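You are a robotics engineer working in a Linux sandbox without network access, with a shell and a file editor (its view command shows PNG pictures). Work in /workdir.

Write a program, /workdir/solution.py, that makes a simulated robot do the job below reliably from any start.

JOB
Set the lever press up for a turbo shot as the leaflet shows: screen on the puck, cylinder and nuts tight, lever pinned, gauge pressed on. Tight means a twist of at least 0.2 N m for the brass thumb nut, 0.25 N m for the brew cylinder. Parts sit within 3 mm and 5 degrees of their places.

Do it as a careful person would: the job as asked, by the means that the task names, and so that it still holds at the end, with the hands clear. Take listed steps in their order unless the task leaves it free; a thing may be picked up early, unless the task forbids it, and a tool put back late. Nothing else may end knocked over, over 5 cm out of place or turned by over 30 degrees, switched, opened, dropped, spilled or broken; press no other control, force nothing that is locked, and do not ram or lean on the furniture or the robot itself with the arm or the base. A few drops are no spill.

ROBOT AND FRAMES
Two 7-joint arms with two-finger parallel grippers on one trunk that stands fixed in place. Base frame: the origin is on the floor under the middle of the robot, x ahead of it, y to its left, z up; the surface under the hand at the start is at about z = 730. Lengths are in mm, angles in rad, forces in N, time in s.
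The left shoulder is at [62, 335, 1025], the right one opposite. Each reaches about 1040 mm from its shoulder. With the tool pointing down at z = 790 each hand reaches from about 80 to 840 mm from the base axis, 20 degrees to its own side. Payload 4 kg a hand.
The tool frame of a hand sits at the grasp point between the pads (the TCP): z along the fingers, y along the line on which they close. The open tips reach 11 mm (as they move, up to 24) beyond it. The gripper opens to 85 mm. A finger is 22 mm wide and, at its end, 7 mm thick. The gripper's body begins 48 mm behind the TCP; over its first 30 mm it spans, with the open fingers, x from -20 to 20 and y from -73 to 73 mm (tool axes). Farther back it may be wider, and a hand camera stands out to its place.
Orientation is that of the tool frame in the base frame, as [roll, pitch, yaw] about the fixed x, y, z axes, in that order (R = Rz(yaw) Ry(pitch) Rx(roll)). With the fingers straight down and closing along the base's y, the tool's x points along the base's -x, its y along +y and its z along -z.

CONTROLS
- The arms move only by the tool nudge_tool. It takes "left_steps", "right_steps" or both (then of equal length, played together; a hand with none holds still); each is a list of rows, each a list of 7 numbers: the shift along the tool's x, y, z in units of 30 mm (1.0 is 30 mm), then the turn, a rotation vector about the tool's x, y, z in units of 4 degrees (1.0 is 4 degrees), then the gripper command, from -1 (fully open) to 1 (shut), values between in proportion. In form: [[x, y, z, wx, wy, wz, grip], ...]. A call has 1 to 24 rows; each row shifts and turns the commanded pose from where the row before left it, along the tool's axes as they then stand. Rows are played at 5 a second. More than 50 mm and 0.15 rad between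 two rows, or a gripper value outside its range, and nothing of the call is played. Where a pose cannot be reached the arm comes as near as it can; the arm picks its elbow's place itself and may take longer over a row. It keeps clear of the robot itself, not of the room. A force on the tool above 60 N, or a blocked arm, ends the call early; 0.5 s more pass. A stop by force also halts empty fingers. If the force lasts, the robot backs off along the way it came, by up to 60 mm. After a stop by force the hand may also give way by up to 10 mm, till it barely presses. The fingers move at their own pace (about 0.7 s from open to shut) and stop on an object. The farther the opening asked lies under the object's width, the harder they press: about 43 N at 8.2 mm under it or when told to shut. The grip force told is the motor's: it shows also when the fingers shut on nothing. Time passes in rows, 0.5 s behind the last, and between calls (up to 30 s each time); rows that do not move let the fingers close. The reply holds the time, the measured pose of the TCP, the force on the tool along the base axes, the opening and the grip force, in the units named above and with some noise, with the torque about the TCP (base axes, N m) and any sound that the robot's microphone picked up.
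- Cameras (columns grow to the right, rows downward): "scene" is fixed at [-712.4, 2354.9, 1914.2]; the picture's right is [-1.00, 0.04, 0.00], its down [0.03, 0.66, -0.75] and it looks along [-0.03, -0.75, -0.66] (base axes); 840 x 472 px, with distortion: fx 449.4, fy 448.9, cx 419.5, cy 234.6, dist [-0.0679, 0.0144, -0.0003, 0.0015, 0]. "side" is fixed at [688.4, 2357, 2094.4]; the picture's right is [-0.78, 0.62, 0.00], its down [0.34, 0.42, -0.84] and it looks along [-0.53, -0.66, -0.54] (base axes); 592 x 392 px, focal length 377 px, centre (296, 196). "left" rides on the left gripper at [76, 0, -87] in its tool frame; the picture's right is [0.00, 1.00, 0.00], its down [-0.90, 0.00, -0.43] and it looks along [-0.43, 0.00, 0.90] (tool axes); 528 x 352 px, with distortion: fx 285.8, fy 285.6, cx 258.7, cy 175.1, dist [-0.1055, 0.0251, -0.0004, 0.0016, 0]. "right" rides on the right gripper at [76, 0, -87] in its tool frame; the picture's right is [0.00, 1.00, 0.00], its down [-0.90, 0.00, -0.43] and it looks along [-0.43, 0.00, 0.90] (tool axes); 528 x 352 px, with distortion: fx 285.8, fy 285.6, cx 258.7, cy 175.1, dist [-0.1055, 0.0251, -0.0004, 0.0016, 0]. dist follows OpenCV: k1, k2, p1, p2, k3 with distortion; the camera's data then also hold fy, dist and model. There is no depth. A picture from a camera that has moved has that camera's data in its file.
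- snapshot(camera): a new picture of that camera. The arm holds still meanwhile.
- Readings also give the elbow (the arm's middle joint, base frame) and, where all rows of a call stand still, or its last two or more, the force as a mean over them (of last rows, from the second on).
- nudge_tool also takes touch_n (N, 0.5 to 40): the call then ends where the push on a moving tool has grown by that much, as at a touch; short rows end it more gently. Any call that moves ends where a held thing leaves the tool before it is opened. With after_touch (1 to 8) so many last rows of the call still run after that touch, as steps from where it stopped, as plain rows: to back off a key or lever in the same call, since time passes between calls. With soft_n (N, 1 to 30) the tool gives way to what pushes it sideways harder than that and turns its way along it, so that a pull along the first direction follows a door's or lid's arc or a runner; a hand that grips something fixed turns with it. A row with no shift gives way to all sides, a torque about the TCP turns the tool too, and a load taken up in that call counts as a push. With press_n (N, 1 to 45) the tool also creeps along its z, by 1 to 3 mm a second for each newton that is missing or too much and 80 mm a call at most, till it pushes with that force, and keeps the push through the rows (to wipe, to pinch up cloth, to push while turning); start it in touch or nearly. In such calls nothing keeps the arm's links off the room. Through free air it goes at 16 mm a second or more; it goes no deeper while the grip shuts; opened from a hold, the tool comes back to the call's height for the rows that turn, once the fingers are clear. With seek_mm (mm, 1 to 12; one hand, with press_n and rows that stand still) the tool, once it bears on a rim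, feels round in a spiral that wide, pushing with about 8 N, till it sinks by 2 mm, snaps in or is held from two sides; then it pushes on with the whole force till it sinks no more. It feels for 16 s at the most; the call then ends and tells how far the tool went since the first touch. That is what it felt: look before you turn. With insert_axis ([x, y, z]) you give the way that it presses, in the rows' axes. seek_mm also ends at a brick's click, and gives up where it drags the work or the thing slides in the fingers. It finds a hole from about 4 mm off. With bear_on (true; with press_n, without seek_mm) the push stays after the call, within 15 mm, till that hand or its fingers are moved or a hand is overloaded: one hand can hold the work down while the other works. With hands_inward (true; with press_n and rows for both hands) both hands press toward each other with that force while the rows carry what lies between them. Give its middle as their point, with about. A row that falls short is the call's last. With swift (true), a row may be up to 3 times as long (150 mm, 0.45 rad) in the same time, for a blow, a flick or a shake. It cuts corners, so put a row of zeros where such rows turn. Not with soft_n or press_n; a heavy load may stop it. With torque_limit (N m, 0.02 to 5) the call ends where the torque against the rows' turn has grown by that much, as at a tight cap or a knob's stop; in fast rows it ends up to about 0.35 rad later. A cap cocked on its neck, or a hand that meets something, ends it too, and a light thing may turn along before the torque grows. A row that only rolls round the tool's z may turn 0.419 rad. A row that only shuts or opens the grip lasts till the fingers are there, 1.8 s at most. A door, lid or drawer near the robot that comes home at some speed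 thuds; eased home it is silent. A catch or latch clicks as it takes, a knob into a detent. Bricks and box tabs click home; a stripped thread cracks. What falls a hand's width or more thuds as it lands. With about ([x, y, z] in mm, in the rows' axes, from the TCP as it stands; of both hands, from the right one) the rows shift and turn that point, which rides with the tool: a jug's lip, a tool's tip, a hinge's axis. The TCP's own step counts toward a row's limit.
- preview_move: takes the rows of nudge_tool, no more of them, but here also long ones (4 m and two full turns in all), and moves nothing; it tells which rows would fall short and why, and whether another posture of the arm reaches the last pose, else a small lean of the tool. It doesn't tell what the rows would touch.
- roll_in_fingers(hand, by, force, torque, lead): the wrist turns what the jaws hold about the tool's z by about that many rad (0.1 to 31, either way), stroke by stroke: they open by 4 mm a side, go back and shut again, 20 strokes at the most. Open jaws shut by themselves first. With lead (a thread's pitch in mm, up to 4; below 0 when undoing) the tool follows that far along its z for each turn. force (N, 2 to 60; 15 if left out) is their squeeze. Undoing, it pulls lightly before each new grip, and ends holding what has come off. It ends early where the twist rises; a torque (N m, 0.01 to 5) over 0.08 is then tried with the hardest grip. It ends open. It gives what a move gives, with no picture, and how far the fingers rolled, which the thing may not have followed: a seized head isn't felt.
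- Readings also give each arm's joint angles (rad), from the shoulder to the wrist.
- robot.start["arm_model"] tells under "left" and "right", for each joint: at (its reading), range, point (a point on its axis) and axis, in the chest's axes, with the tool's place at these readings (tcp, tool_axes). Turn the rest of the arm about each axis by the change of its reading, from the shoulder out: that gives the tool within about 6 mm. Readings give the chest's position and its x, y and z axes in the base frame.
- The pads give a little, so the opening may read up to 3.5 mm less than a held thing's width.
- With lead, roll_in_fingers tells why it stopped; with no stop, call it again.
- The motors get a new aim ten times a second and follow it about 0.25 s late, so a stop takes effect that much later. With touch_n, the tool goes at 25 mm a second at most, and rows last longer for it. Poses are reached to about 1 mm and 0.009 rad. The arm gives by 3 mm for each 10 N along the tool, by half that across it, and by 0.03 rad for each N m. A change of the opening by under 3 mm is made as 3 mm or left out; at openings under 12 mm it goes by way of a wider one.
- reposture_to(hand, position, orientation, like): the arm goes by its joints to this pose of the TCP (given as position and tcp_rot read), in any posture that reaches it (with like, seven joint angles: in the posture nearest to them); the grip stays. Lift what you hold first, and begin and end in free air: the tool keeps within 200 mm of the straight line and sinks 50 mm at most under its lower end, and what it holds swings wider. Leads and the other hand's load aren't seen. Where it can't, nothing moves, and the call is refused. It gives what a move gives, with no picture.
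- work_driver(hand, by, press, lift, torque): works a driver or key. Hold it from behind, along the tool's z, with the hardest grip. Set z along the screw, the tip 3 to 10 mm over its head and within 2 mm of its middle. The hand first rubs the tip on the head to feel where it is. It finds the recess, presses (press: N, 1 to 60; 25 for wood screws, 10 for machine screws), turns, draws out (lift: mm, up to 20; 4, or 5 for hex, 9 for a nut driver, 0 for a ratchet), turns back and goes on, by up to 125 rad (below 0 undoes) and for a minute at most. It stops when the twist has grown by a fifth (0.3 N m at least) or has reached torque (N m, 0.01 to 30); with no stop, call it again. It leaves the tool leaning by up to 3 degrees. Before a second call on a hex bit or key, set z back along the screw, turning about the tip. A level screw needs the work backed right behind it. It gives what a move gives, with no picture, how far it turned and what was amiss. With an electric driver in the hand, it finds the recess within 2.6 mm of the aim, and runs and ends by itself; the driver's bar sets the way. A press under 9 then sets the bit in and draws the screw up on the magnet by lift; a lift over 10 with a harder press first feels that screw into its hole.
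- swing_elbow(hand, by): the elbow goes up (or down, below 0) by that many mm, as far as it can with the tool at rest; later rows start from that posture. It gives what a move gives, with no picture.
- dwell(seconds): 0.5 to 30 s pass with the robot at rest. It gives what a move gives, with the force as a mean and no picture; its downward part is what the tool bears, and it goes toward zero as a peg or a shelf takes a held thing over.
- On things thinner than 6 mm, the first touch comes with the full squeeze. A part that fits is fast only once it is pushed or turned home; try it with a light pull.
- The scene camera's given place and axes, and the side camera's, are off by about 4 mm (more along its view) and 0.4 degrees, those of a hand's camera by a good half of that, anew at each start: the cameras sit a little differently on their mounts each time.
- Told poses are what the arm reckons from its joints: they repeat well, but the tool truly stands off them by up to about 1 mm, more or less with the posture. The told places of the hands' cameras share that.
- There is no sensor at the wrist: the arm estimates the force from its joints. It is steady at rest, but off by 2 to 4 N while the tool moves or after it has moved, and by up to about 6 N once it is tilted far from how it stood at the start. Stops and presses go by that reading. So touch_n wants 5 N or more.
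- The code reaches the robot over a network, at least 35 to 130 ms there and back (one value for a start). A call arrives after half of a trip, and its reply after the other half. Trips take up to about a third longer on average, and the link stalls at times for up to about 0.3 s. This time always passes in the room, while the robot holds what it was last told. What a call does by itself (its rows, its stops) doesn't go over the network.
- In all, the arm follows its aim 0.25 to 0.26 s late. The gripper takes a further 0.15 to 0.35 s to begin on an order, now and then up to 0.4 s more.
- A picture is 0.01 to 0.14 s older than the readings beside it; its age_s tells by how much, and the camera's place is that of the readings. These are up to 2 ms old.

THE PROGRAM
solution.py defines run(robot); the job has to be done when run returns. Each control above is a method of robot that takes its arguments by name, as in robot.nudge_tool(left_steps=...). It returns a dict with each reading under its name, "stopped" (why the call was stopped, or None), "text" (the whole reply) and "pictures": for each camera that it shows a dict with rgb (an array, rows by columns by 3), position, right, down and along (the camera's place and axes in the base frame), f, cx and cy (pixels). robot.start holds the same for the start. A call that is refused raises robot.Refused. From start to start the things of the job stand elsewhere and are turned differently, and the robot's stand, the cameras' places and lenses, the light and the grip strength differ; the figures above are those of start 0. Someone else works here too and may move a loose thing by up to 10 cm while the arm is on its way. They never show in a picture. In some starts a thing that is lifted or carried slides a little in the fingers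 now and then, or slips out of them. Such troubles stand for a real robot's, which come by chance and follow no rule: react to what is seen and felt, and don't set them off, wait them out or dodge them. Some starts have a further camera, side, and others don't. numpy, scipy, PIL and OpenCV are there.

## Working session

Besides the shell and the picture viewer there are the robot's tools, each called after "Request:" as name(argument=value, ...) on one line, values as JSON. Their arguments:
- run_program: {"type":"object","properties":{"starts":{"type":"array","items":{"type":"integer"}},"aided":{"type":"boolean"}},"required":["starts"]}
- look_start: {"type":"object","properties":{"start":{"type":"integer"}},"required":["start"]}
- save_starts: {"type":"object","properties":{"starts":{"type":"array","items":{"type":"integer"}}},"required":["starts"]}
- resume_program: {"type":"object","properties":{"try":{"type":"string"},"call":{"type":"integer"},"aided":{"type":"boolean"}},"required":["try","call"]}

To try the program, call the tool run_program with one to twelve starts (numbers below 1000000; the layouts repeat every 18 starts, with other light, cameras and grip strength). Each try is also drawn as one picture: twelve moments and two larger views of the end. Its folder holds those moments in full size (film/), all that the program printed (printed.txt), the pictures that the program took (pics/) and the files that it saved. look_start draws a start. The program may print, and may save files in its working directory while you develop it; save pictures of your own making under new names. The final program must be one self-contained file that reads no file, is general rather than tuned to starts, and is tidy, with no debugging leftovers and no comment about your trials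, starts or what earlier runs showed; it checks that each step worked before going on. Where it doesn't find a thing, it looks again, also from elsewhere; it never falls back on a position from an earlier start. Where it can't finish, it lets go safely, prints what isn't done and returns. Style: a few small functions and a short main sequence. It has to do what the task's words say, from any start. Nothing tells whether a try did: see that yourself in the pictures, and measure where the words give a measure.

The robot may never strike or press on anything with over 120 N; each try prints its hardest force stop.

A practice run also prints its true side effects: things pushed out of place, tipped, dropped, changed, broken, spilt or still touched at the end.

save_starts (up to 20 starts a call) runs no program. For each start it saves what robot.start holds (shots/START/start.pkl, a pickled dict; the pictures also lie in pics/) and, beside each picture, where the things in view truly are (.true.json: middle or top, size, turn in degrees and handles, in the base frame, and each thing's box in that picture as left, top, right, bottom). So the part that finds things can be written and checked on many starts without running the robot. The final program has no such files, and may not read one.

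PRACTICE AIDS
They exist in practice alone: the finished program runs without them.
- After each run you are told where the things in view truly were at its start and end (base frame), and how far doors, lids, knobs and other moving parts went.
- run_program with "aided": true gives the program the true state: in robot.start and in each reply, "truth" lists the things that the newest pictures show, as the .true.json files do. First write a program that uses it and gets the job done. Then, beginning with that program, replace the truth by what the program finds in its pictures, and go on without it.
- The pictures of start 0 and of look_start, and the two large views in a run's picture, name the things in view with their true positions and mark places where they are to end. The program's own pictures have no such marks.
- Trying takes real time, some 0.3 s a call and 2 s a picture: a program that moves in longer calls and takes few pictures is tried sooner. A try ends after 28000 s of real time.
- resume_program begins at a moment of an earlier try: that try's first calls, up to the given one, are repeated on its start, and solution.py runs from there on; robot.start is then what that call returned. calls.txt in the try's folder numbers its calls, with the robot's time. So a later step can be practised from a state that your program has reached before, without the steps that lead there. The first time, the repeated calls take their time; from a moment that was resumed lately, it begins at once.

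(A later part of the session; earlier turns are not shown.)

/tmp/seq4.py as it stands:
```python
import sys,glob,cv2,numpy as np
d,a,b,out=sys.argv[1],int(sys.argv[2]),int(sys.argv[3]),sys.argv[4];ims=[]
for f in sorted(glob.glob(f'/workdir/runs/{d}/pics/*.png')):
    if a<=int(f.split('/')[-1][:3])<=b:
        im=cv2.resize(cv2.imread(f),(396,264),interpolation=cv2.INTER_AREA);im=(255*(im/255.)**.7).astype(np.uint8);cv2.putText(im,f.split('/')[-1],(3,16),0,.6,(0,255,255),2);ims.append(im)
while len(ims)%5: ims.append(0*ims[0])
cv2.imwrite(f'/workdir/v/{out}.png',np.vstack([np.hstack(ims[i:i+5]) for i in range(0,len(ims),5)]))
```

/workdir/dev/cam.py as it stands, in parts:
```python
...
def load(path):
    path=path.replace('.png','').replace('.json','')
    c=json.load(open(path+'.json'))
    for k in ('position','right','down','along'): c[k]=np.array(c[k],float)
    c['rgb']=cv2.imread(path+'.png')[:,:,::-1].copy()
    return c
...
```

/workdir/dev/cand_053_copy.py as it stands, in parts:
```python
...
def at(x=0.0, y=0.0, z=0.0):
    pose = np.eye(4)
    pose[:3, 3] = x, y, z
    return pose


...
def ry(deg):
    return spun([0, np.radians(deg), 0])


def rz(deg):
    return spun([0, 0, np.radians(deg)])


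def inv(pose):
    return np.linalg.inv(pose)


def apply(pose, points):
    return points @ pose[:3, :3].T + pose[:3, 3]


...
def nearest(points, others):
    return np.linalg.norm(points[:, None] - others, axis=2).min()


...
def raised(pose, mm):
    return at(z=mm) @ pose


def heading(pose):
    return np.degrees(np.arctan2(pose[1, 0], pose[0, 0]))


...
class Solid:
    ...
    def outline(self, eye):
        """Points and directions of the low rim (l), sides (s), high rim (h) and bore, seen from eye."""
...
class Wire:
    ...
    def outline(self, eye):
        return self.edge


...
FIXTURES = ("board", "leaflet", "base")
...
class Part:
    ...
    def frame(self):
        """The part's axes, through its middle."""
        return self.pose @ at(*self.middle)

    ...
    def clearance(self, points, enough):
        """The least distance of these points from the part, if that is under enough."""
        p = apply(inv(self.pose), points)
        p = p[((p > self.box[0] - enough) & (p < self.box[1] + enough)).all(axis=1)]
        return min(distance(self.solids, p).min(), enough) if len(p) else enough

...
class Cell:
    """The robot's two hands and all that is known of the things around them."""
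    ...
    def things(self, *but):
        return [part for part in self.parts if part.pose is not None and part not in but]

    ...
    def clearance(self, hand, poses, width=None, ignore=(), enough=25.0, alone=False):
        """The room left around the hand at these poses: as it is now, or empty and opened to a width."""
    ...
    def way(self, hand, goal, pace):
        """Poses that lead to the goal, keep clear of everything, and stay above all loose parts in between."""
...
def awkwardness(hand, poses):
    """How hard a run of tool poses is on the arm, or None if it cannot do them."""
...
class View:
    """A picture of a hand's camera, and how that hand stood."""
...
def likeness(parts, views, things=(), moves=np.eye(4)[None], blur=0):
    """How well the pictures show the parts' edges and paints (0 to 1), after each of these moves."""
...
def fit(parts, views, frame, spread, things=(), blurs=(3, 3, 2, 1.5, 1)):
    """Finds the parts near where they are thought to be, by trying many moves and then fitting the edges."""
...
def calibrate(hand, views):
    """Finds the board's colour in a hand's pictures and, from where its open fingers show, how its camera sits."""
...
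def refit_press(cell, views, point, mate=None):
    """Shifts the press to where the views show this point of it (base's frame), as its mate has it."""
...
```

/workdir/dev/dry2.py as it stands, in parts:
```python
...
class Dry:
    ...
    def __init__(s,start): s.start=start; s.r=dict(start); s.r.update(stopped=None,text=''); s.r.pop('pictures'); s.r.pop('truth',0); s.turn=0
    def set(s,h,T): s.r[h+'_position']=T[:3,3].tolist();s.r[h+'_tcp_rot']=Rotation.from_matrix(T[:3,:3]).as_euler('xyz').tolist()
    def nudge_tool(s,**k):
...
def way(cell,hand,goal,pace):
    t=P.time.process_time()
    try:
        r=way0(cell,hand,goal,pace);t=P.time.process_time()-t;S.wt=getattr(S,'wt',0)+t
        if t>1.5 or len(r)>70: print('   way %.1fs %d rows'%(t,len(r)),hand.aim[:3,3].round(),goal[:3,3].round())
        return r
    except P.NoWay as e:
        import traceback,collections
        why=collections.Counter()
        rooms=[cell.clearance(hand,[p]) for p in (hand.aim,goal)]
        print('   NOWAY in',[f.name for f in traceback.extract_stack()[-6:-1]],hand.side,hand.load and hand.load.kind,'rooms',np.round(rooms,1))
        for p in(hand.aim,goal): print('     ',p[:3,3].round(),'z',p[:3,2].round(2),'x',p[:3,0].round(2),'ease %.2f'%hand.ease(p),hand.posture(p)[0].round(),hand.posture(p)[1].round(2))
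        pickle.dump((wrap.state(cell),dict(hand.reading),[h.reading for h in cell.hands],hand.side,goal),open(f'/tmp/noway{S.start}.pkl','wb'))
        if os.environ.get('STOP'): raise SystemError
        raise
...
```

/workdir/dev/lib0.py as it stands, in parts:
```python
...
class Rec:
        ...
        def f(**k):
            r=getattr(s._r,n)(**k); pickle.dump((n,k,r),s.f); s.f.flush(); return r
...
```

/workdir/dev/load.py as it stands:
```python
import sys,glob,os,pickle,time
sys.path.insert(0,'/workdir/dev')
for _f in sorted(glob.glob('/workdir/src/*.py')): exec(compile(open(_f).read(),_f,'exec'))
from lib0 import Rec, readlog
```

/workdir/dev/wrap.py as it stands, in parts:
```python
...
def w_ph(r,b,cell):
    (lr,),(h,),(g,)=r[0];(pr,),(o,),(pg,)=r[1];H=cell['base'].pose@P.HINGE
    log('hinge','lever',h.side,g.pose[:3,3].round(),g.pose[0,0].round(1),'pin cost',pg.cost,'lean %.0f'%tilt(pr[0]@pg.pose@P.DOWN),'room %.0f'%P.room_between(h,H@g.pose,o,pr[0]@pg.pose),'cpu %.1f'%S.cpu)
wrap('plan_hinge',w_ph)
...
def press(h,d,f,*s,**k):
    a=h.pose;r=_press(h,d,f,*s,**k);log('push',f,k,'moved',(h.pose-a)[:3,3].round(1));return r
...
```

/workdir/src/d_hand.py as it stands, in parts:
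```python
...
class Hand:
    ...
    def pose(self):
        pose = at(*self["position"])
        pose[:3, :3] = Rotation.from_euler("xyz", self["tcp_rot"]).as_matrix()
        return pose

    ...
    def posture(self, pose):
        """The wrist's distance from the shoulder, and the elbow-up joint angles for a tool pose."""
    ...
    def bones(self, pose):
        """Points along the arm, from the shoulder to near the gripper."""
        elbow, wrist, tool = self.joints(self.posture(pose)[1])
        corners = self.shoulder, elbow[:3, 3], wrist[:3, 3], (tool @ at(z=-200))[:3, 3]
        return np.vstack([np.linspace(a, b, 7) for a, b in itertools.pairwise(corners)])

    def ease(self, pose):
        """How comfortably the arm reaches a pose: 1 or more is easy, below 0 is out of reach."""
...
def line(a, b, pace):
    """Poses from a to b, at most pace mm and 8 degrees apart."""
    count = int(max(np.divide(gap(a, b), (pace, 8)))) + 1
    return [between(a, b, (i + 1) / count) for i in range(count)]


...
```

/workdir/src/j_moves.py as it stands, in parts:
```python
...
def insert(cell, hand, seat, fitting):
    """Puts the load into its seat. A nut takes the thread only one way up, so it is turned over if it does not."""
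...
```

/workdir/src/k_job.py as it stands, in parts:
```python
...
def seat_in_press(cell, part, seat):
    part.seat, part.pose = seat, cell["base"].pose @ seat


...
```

View /workdir/v/a.png

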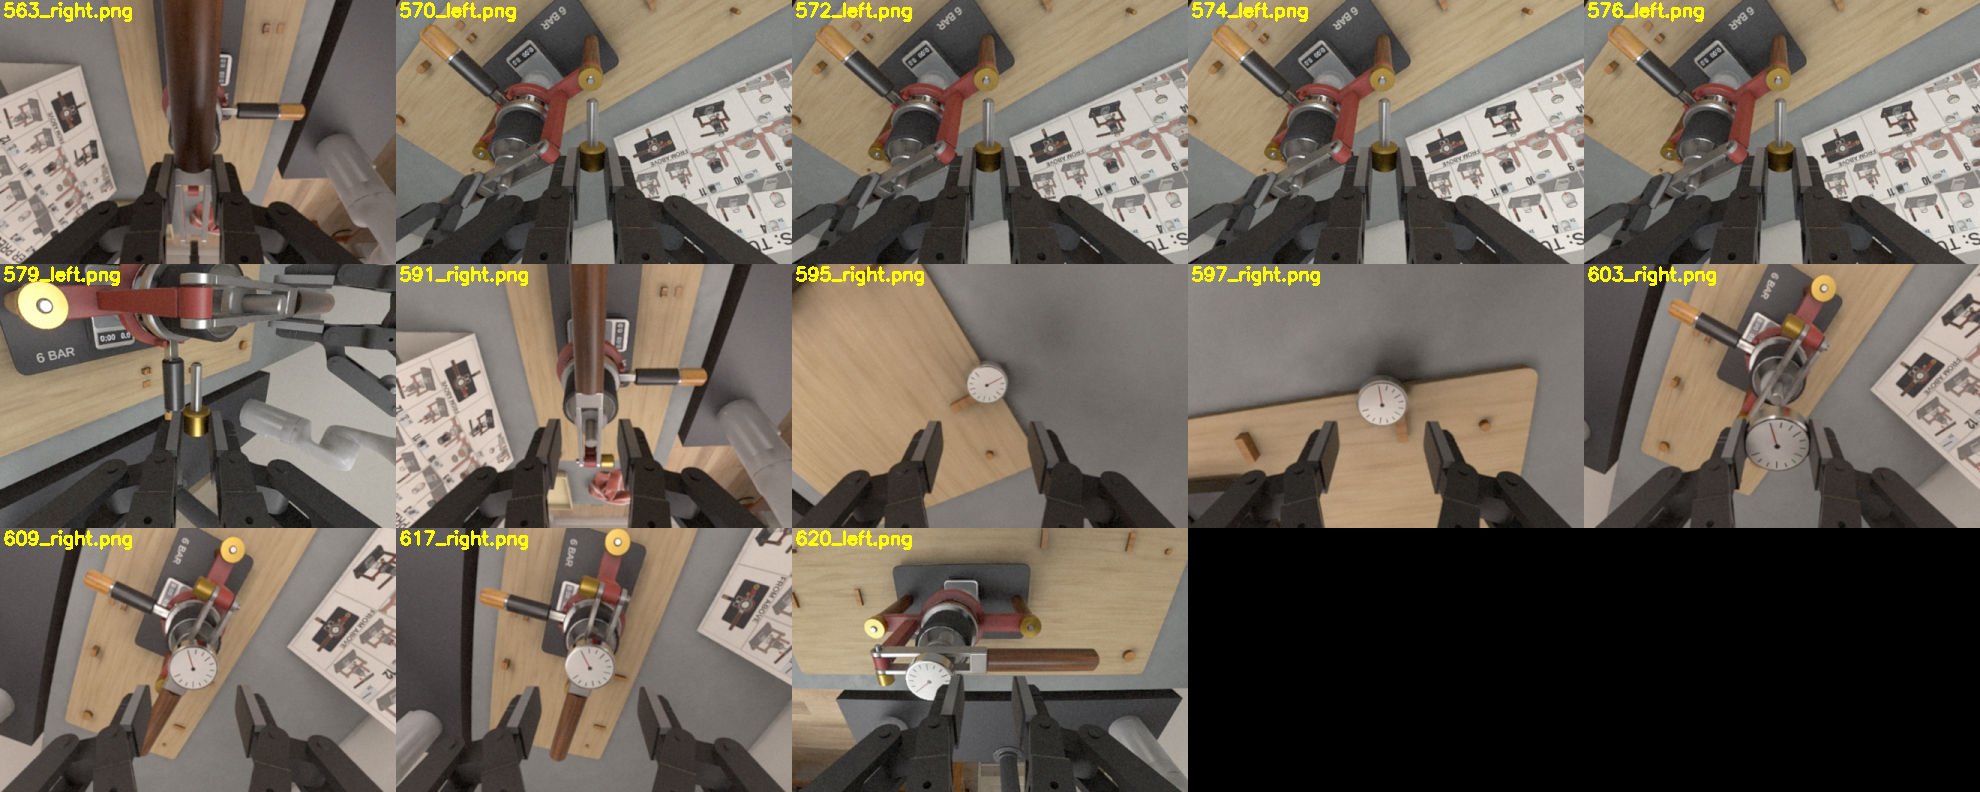

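```bash
cd /workdir; cat > /tmp/g211.py <<'E'
import sys,json,glob,pickle; sys.path.insert(0,'/workdir/dev')
from load import *
import load as P
def setup(run):
    d=f'/workdir/runs/{run}/pics/'
    class R: start=pickle.load(open('/workdir/shots/71/start.pkl','rb'))
    c=Cell(R)
    def view(f):
        j=json.load(open(f));j['rgb']=cv2.imread(f[:-4]+'png')[:,:,::-1].copy();h=c.hands['right' in f.split('/')[-1]]
        v=View(h,j);C=np.eye(4);C[:3,0],C[:3,1],C[:3,2],C[:3,3]=j['right'],j['down'],j['along'],j['position']
        u,_,w=np.linalg.svd(C[:3,:3]);C[:3,:3]=u@w
        v.tool=C@inv(at(76,0,-87)@ry(-25.54)@rz(90));v.name=f.split('/')[-1][:-5];return v
    for h in c.hands: calibrate(h,[view(f) for f in sorted(glob.glob(d+f'*{h.side}.json'))[1:7]])
    return c,lambda n:view(glob.glob(d+'%03d_*.json'%n)[0])
SEATS=[('scale',0,-12,24),('glass',0,0,39),('pillar',-100,0,24),('pillar',100,0,24),('bridge',0,0,134),('nut',-100,0,146),('nut',100,0,146),('portafilter',0,0,123.5),('basket',0,0,146),('screen',0,0,164),('cylinder',0,0,160.5)]
def seat(c,n):
    for p in c.parts:
        if p.kind not in FIXTURES: p.pose=p.seat=None
    for k,x,y,z in SEATS[:n]: seat_in_press(c,next(p for p in c.parts if p.kind==k and p.pose is None),at(x,y,z))
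if __name__=='__main__':
    c,V=setup('058_start211');c['base'].pose=at(421,110,740)@rz(-90)
    for n,k in [(84,2),(97,2),(160,3),(173,3),(181,4),(193,4),(487,11),(490,11),(496,11),(498,11),(501,11),(508,11),(535,11),(570,11),(579,11)]:
        seat(c,k);v=V(n);ok=refit_press(c,[v],np.array([0,0,39]));ok=refit_press(c,[v],np.array([0,0,39]));g=c['glass'];s=g.pose
        fit([g],[v],g.frame,[4,4,.2,.1,.1,.01],c.things(g));m=likeness([g],[v],c.things(g))[0]
        print(n,ok,c['base'].pose[:2,3].round(1),round(heading(c['base'].pose),1),'glass',(inv(s)@g.pose)[:3,3].round(1),'m %.2f'%m,len(v.outline([g],c.things())[0]))
E
python3 /tmp/g211.py; grep -n "SURE\b" -A3 src/h_search.py | head -20
```

```text
84 True [419.6 106.1] -90.5 glass [0.  0.5 0. ] m 0.32 206
97 True [420.9 106.3] -90.1 glass [-0.9 -0.8  0. ] m 0.33 206
160 True [419.3 108. ] -89.8 glass [-0.5 -0.6  0.1] m 0.30 206
173 True [420.6 106.9] -89.7 glass [-0.1 -1.   0. ] m 0.27 206
181 True [420.1 107.2] -89.7 glass [ 0.7 -0.2 -0. ] m 0.17 156
193 True [420.5 108.3] -89.7 glass [-0.6 -9.7  0. ] m 0.17 206
487 True [420.3 108.7] -90.1 glass [ 0. -0.  0.] m 0.03 0
490 True [419.6 108.2] -90.0 glass [ 0.7 -1.9 -0. ] m 0.29 83
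496 True [419.1 107.7] -90.2 glass [ 1.9  0.5 -0. ] m 0.32 191
498 True [418.9 107. ] -89.7 glass [-8.2  3.7  0. ] m 0.37 141
501 True [419.5 106.5] -89.9 glass [-0.3  0.2 -0. ] m 0.32 99
508 True [420.2 109.3] -90.2 glass [ 6.6  0.9 -0. ] m 0.34 154
535 True [419.5 107.3] -89.8 glass [-0.  0.  0.] m 0.03 0
570 True [419.  110.4] -90.1 glass [3.1 2.8 0. ] m 0.28 68
579 True [421.  109.2] -90.1 glass [-3.8 -5.3 -0. ] m 0.14 45
15:SURE = collections.defaultdict(lambda: 0.58, portafilter=0.47, pin=0.42, glass=0.45, leaflet=0.4, board=0.5)
16-
17-
18-class Scan:
--
195:                if thorough and ranked(found)[0][0] < SURE[part.kind] and part.kind not in FIXTURES:
196-                    found += odd_matches(scan, part.kind, known)
197-                part.hints, (merit, pose) = [pose for _, pose in ranked(found)[:-1]], ranked(found)[0]
198:                if merit > SURE[part.kind] * (0.8 if thorough or part.kind in FIXTURES else 1):
199-                    part.pose = pose
200-                    if part.kind == "gauge":
201-                        read_needle(part, scan.views)
```

```bash
cd /workdir; cat > /tmp/k211.py <<'E'
import sys; sys.path.insert(0,'/tmp')
from g211 import *
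c,V=setup('058_start211');c['base'].pose=at(420,107,740)@rz(-90);seat(c,11)
c['board'].pose=None
p=c['piston'];p.pose=at(420,-55,740);vs=[V(496),V(498),V(501)]
fit([p],vs,p.frame,[10,10,.2,.1,.1,.01],c.things(p));fit([p],vs,p.frame,[3,3,.2,.1,.1,.01],c.things(p));print(p.pose[:3,3],likeness([p],vs,c.things(p)))
def put(h,T):
    h.reading=dict(h.reading);h.reading[h.side+'_position']=T[:3,3].tolist();h.reading[h.side+'_tcp_rot']=Rotation.from_matrix(T[:3,:3]).as_euler('xyz').tolist();h.aim=T
for h in c.hands: put(h,h.home)
L=c.hands[0];side=V(508).tool;hover=V(510).tool;print(side.round(2),hover.round(2))
for w in (27,85):
    L.width=27;L.reading['left_opening']=w
    poses=c.way(L,side,45)
    for i,T in enumerate(poses):
        b=L.bones(T);pr=np.vstack([apply(q.pose,q.points) for q in c.press()])
        print(i+1,T[:3,3].round(),T[:3,2].round(2),round(heading(T)),'room %.0f'%c.clearance(L,[T],enough=100),'ease %.2f'%L.ease(T),L.posture(T)[1].round(2),'bones %.0f'%nearest(b,pr))
E
python3 /tmp/k211.py
```

```text
[425.31 -54.41 739.44] [0.67]
[[  0.91   0.42   0.   424.81]
 [  0.42  -0.91   0.   -53.27]
 [  0.    -0.    -1.   913.14]
 [  0.     0.     0.     1.  ]] [[  0.71  -0.71   0.   425.08]
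 [ -0.71  -0.71   0.   -52.96]
 [  0.    -0.    -1.   873.87]
 [  0.     0.     0.     1.  ]]
1 [ 420.  516. 1076.] [ 0.  0. -1.] 2 room 100 ease 2.84 [-0.48  0.23  0.    1.5   0.    1.41  0.45] bones 333
2 [ 421.  472. 1071.] [ 0.  0. -1.] 4 room 100 ease 2.97 [-0.38  0.19  0.    1.57  0.    1.39  0.31] bones 333
3 [ 421.  429. 1067.] [ 0.  0. -1.] 5 room 100 ease 3.07 [-0.27  0.16  0.    1.62  0.    1.37  0.17] bones 333
4 [ 421.  385. 1062.] [ 0.  0. -1.] 7 room 100 ease 3.16 [-0.15  0.14  0.    1.65  0.    1.35  0.02] bones 333
5 [ 422.  341. 1058.] [ 0.  0. -1.] 9 room 100 ease 3.24 [-0.03  0.13  0.    1.68  0.    1.33 -0.13] bones 324
6 [ 422.  297. 1054.] [ 0.  0. -1.] 11 room 100 ease 3.31 [ 0.09  0.14  0.    1.68  0.    1.32 -0.28] bones 298
7 [ 422.  253. 1049.] [ 0.  0. -1.] 12 room 76 ease 3.36 [ 0.21  0.16  0.    1.67  0.    1.31 -0.43] bones 277
8 [ 423.  210. 1045.] [ 0.  0. -1.] 14 room 44 ease 3.39 [ 0.32  0.19  0.    1.65  0.    1.3  -0.57] bones 262
9 [ 423.  166. 1041.] [ 0.  0. -1.] 16 room 31 ease 3.41 [ 0.43  0.23  0.    1.61  0.    1.3  -0.71] bones 253
10 [ 423.  122. 1036.] [ 0.  0. -1.] 18 room 31 ease 3.39 [ 0.52  0.28  0.    1.56  0.    1.3  -0.83] bones 252
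11 [ 424.   78. 1032.] [ 0.  0. -1.] 20 room 52 ease 3.34 [ 0.61  0.34  0.    1.49  0.    1.31 -0.95] bones 258
12 [ 424.   34. 1027.] [ 0.  0. -1.] 21 room 54 ease 3.25 [ 0.68  0.4   0.    1.41  0.    1.33 -1.06] bones 271
13 [ 424.   -9. 1023.] [ 0.  0. -1.] 23 room 78 ease 3.12 [ 0.75  0.47  0.    1.31  0.    1.36 -1.16] bones 282
14 [ 425.  -53. 1019.] [ 0.  0. -1.] 25 room 99 ease 2.79 [ 0.81  0.55  0.    1.2   0.    1.4  -1.25] bones 295
15 [ 425.  -53. 1019.] [ 0.  0. -1.] 25 room 99 ease 2.79 [ 0.81  0.55  0.    1.2   0.    1.4  -1.25] bones 295
16 [425. -53. 984.] [ 0.  0. -1.] 25 room 66 ease 3.21 [ 0.81  0.57  0.    1.28  0.    1.29 -1.25] bones 264
17 [425. -53. 948.] [ 0.  0. -1.] 25 room 37 ease 3.40 [ 0.81  0.6   0.    1.35  0.    1.2  -1.25] bones 234
18 [425. -53. 913.] [ 0.  0. -1.] 25 room 19 ease 3.40 [ 0.81  0.63  0.    1.41  0.    1.1  -1.25] bones 207
19 [425. -53. 913.] [ 0.  0. -1.] 25 room 19 ease 3.40 [ 0.81  0.63  0.    1.41  0.    1.1  -1.25] bones 207
1 [ 420.  516. 1075.] [ 0.  0. -1.] 2 room 100 ease 2.85 [-0.48  0.23  0.    1.5   0.    1.41  0.45] bones 333
2 [ 421.  472. 1069.] [ 0.  0. -1.] 4 room 100 ease 2.99 [-0.38  0.19  0.    1.57  0.    1.38  0.31] bones 333
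3 [ 421.  429. 1064.] [ 0.  0. -1.] 5 room 100 ease 3.12 [-0.27  0.16  0.    1.63  0.    1.36  0.17] bones 333
4 [ 421.  385. 1059.] [ 0.  0. -1.] 7 room 100 ease 3.22 [-0.15  0.14  0.    1.66  0.    1.34  0.02] bones 333
5 [ 422.  341. 1053.] [ 0.  0. -1.] 9 room 100 ease 3.31 [-0.03  0.14  0.    1.69  0.    1.32 -0.13] bones 320
6 [ 422.  297. 1048.] [ 0.  0. -1.] 11 room 95 ease 3.39 [ 0.09  0.14  0.    1.7   0.    1.3  -0.28] bones 293
7 [ 422.  253. 1043.] [ 0.  0. -1.] 12 room 61 ease 3.46 [ 0.21  0.16  0.    1.69  0.    1.29 -0.43] bones 271
8 [ 423.  210. 1038.] [ 0.  0. -1.] 14 room 40 ease 3.51 [ 0.32  0.19  0.    1.67  0.    1.28 -0.57] bones 255
9 [ 423.  166. 1032.] [ 0.  0. -1.] 16 room 50 ease 3.54 [ 0.43  0.23  0.    1.63  0.    1.27 -0.71] bones 245
10 [ 423.  122. 1027.] [ 0.  0. -1.] 18 room 30 ease 3.53 [ 0.52  0.28  0.    1.58  0.    1.27 -0.83] bones 243
11 [ 424.   78. 1022.] [ 0.  0. -1.] 20 room 40 ease 3.50 [ 0.61  0.34  0.    1.52  0.    1.28 -0.95] bones 248
12 [ 424.   34. 1016.] [ 0.  0. -1.] 21 room 49 ease 3.42 [ 0.68  0.41  0.    1.44  0.    1.3  -1.06] bones 261
13 [ 424.   -9. 1011.] [ 0.  0. -1.] 23 room 60 ease 3.29 [ 0.75  0.48  0.    1.34  0.    1.32 -1.16] bones 270
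14 [ 425.  -53. 1006.] [ 0.  0. -1.] 25 room 91 ease 2.95 [ 0.81  0.56  0.    1.23  0.    1.36 -1.25] bones 283
15 [ 425.  -53. 1006.] [ 0.  0. -1.] 25 room 91 ease 2.95 [ 0.81  0.56  0.    1.23  0.    1.36 -1.25] bones 283
16 [425. -53. 975.] [ 0.  0. -1.] 25 room 63 ease 3.31 [ 0.81  0.58  0.    1.3   0.    1.27 -1.25] bones 257
17 [425. -53. 944.] [ 0.  0. -1.] 25 room 33 ease 3.40 [ 0.81  0.6   0.    1.35  0.    1.19 -1.25] bones 231
18 [425. -53. 913.] [ 0.  0. -1.] 25 room 4 ease 3.40 [ 0.81  0.63  0.    1.41  0.    1.1  -1.25] bones 207
19 [425. -53. 913.] [ 0.  0. -1.] 25 room 4 ease 3.40 [ 0.81  0.63  0.    1.41  0.    1.1  -1.25] bones 207
```

```bash
cd /workdir; cat > /tmp/k211b.py <<'E'
exec(open('/tmp/k211.py').read().split('for w in')[0])
L.width=27;L.reading['left_opening']=85;centre=at(*p.frame[:3,3])
for turn in (70,-70,35,-35):
    pose=raised(centre@rz(turn)@inv(centre)@hover,40);ok=awkwardness(L,[hover,pose]) and c.clearance(L,[pose])>15
    print(turn,ok,round(c.clearance(L,[pose])))
    if ok:
        poses=c.way(L,pose,45)
        for i,T in enumerate(poses):
            fine=line(poses[i-1] if i else T,T,5)
            print('  ',i+1,T[:3,3].round(),round(heading(T)),'room wide %.0f narrow %.0f'%(c.clearance(L,fine,85,enough=100),c.clearance(L,fine,27,enough=100)))
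        break
E
python3 /tmp/k211b.py; cat runs/058_start214/printed.txt; ls runs/058_start214/pics/*.png | xargs -n1 basename | tail -32| tr '\n' ' '; grep -n "\.width\b" src/*.py | grep -v "grasp.width"
```

```text
[425.31 -54.41 739.44] [0.67]
[[  0.91   0.42   0.   424.81]
 [  0.42  -0.91   0.   -53.27]
 [  0.    -0.    -1.   913.14]
 [  0.     0.     0.     1.  ]] [[  0.71  -0.71   0.   425.08]
 [ -0.71  -0.71   0.   -52.96]
 [  0.    -0.    -1.   873.87]
 [  0.     0.     0.     1.  ]]
70 False 6
-70 True 25
   1 [ 420.  519. 1072.] -8 room wide 100 narrow 100
   2 [ 421.  478. 1065.] -15 room wide 100 narrow 100
   3 [ 421.  437. 1057.] -23 room wide 100 narrow 100
   4 [ 422.  396. 1050.] -31 room wide 100 narrow 100
   5 [ 422.  355. 1042.] -38 room wide 100 narrow 100
   6 [ 423.  315. 1034.] -46 room wide 100 narrow 100
   7 [ 423.  274. 1027.] -54 room wide 81 narrow 88
   8 [ 424.  233. 1019.] -61 room wide 50 narrow 49
   9 [ 424.  192. 1012.] -69 room wide 31 narrow 11
   10 [ 424.  151. 1004.] -77 room wide 30 narrow -0
   11 [425. 110. 996.] -84 room wide 32 narrow 5
   12 [425.  69. 989.] -92 room wide 28 narrow 9
   13 [426.  28. 981.] -100 room wide 30 narrow 10
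   14 [426. -13. 973.] -107 room wide 48 narrow 42
   15 [427. -54. 966.] -115 room wide 63 narrow 47
   16 [427. -54. 966.] -115 room wide 64 narrow 53
   17 [427. -54. 940.] -115 room wide 44 narrow 35
   18 [427. -54. 914.] -115 room wide 30 narrow 29
   19 [427. -54. 914.] -115 room wide 30 narrow 29
Trouble: the screen is not as it was thought to lie.
Trouble: the lever is not as it was thought to lie.
NoWay: the right hand has no room at its goal.
NoWay: the right hand has no room at its goal.
NoWay: the right hand has no room at its goal.
NoWay: the right hand has no room at its goal.
NoWay: the right hand has no room at its goal.
NoWay: the right hand has no room at its goal.
NoWay: the right hand has no room at its goal.
528_right.png 530_right.png 534_right.png 536_right.png 538_right.png 541_right.png 543_right.png 551_right.png 559_left.png 561_left.png 569_right.png 571_right.png 578_right.png 586_left.png 588_left.png 590_left.png 593_left.png 604_right.png 606_right.png 609_right.png 611_right.png 617_right.png 623_right.png 632_right.png 635_left.png 639_left.png 642_left.png 645_left.png 648_left.png 651_left.png 654_left.png 657_left.png src/d_hand.py:60:        self.aim, self.width = self.pose, 85.0
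src/d_hand.py:79:        width = max(float(self["opening"]), self.width) if width is None else width
src/d_hand.py:139:        steps = list(zip(poses, widths or [self.width] * len(poses)))
src/d_hand.py:142:            for pose, self.width in steps[first:first + 24]:
src/d_hand.py:144:                row = [*step[:3, 3] / 30, *np.degrees(rotvec(step)) / 4, 1 - 2 * self.width / 85]
src/i_look.py:32:        hand.width = 85
src/i_look.py:70:        hand.width = 85
src/j_moves.py:39:    hand.width = grasp.opening
src/j_moves.py:53:    way_round, hand.width = inv(part.pose) @ plan.taken, grasp.opening
src/j_moves.py:254:    start, hand.width = inv(base.pose) @ start, grasp.opening
src/k_job.py:96:    hand.width, top = 16, at(*part.pose[:2, 3], part.top())
```

```bash
cd /workdir; python3 /tmp/seq4.py 058_start214 500 660 a; tail -130 runs/058_start214/calls.txt | awk '{printf "%s %s %s | ", $1,$2,substr($4,1,5)}'
```

```text
474 1070.7 nudge | 475 1073.2 nudge | 476 1073.3 snaps | 477 1074.9 nudge | 478 1074.9 snaps | 479 1076.6 nudge | 480 1076.7 snaps | 481 1079.8 nudge | 482 1090.5 nudge | 483 1090.5 snaps | 484 1093.1 nudge | 485 1093.2 snaps | 486 1095.8 nudge | 487 1095.8 snaps | 488 1099.9 nudge | 489 1133.0 nudge | 490 1133.1 snaps | 491 1136.1 nudge | 492 1136.1 snaps | 493 1138.0 nudge | 494 1141.4 nudge | 495 1142.7 nudge | 496 1144.0 nudge | 497 1150.3 nudge | 498 1154.4 nudge | 499 1154.5 snaps | 500 1156.3 nudge | 501 1158.7 nudge | 502 1160.0 dwell | 503 1161.2 nudge | 504 1162.5 nudge | 505 1166.0 nudge | 506 1169.7 nudge | 507 1169.8 snaps | 508 1172.4 nudge | 509 1172.4 snaps | 510 1173.5 nudge | 511 1176.9 nudge | 512 1178.2 nudge | 513 1179.5 nudge | 514 1185.4 nudge | 515 1189.1 nudge | 516 1193.4 nudge | 517 1193.4 snaps | 518 1196.0 nudge | 519 1196.0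 snaps | 520 1197.5 nudge | 521 1200.9 nudge | 522 1202.0 nudge | 523 1203.4 nudge | 524 1207.4 nudge | 525 1207.5 snaps | 526 1210.0 nudge | 527 1213.3 nudge | 528 1214.1 nudge | 529 1216.8 nudge | 530 1217.6 nudge | 531 1223.2 nudge | 532 1226.0 nudge | 533 1226.0 snaps | 534 1227.8 nudge | 535 1227.8 snaps | 536 1229.4 nudge | 537 1229.5 snaps | 538 1236.9 nudge | 539 1237.8 nudge | 540 1237.9 snaps | 541 1239.0 nudge | 542 1242.6 nudge | 543 1244.0 dwell | 544 1261.5 nudge | 545 1263.5 nudge | 546 1264.8 nudge | 547 1268.0 nudge | 548 1269.0 nudge | 549 1270.3 nudge | 550 1270.4 snaps | 551 1273.2 nudge | 552 1273.3 snaps | 553 1278.5 nudge | 554 1281.6 nudge | 555 1281.6 snaps | 556 1284.2 nudge | 557 1284.3 snaps | 558 1285.3 nudge | 559 1288.7 nudge | 560 1290.5 nudge | 561 1291.9 nudge | 562 1297.3 nudge | 563 1297.4 snaps | 564 1300.0 nudge | 565 1302.9 nudge | 566 1304.2 dwell | 567 1305.4 nudge | 568 1306.8 nudge | 569 1306.9 snaps | 570 1308.5 nudge | 571 1309.3 nudge | 572 1312.6 nudge | 573 1313.8 nudge | 574 1314.9 nudge | 575 1316.0 nudge | 576 1317.8 nudge | 577 1319.6 nudge | 578 1319.7 snaps | 579 1324.2 nudge | 580 1328.0 nudge | 581 1328.1 snaps | 582 1332.8 nudge | 583 1336.6 nudge | 584 1336.6 snaps | 585 1341.3 nudge | 586 1345.1 nudge | 587 1345.1 snaps | 588 1349.9 nudge | 589 1353.7 nudge | 590 1353.7 snaps | 591 1358.1 nudge | 592 1361.8 nudge | 593 1361.8 snaps | 594 1366.3 nudge | 595 1370.1 nudge | 596 1370.1 snaps | 597 1374.7 nudge | 598 1378.5 nudge | 599 1378.5 snaps | 600 1383.3 nudge | 601 1387.7 nudge | 602 1387.7 snaps | 603 1393.0 nudge | 
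```

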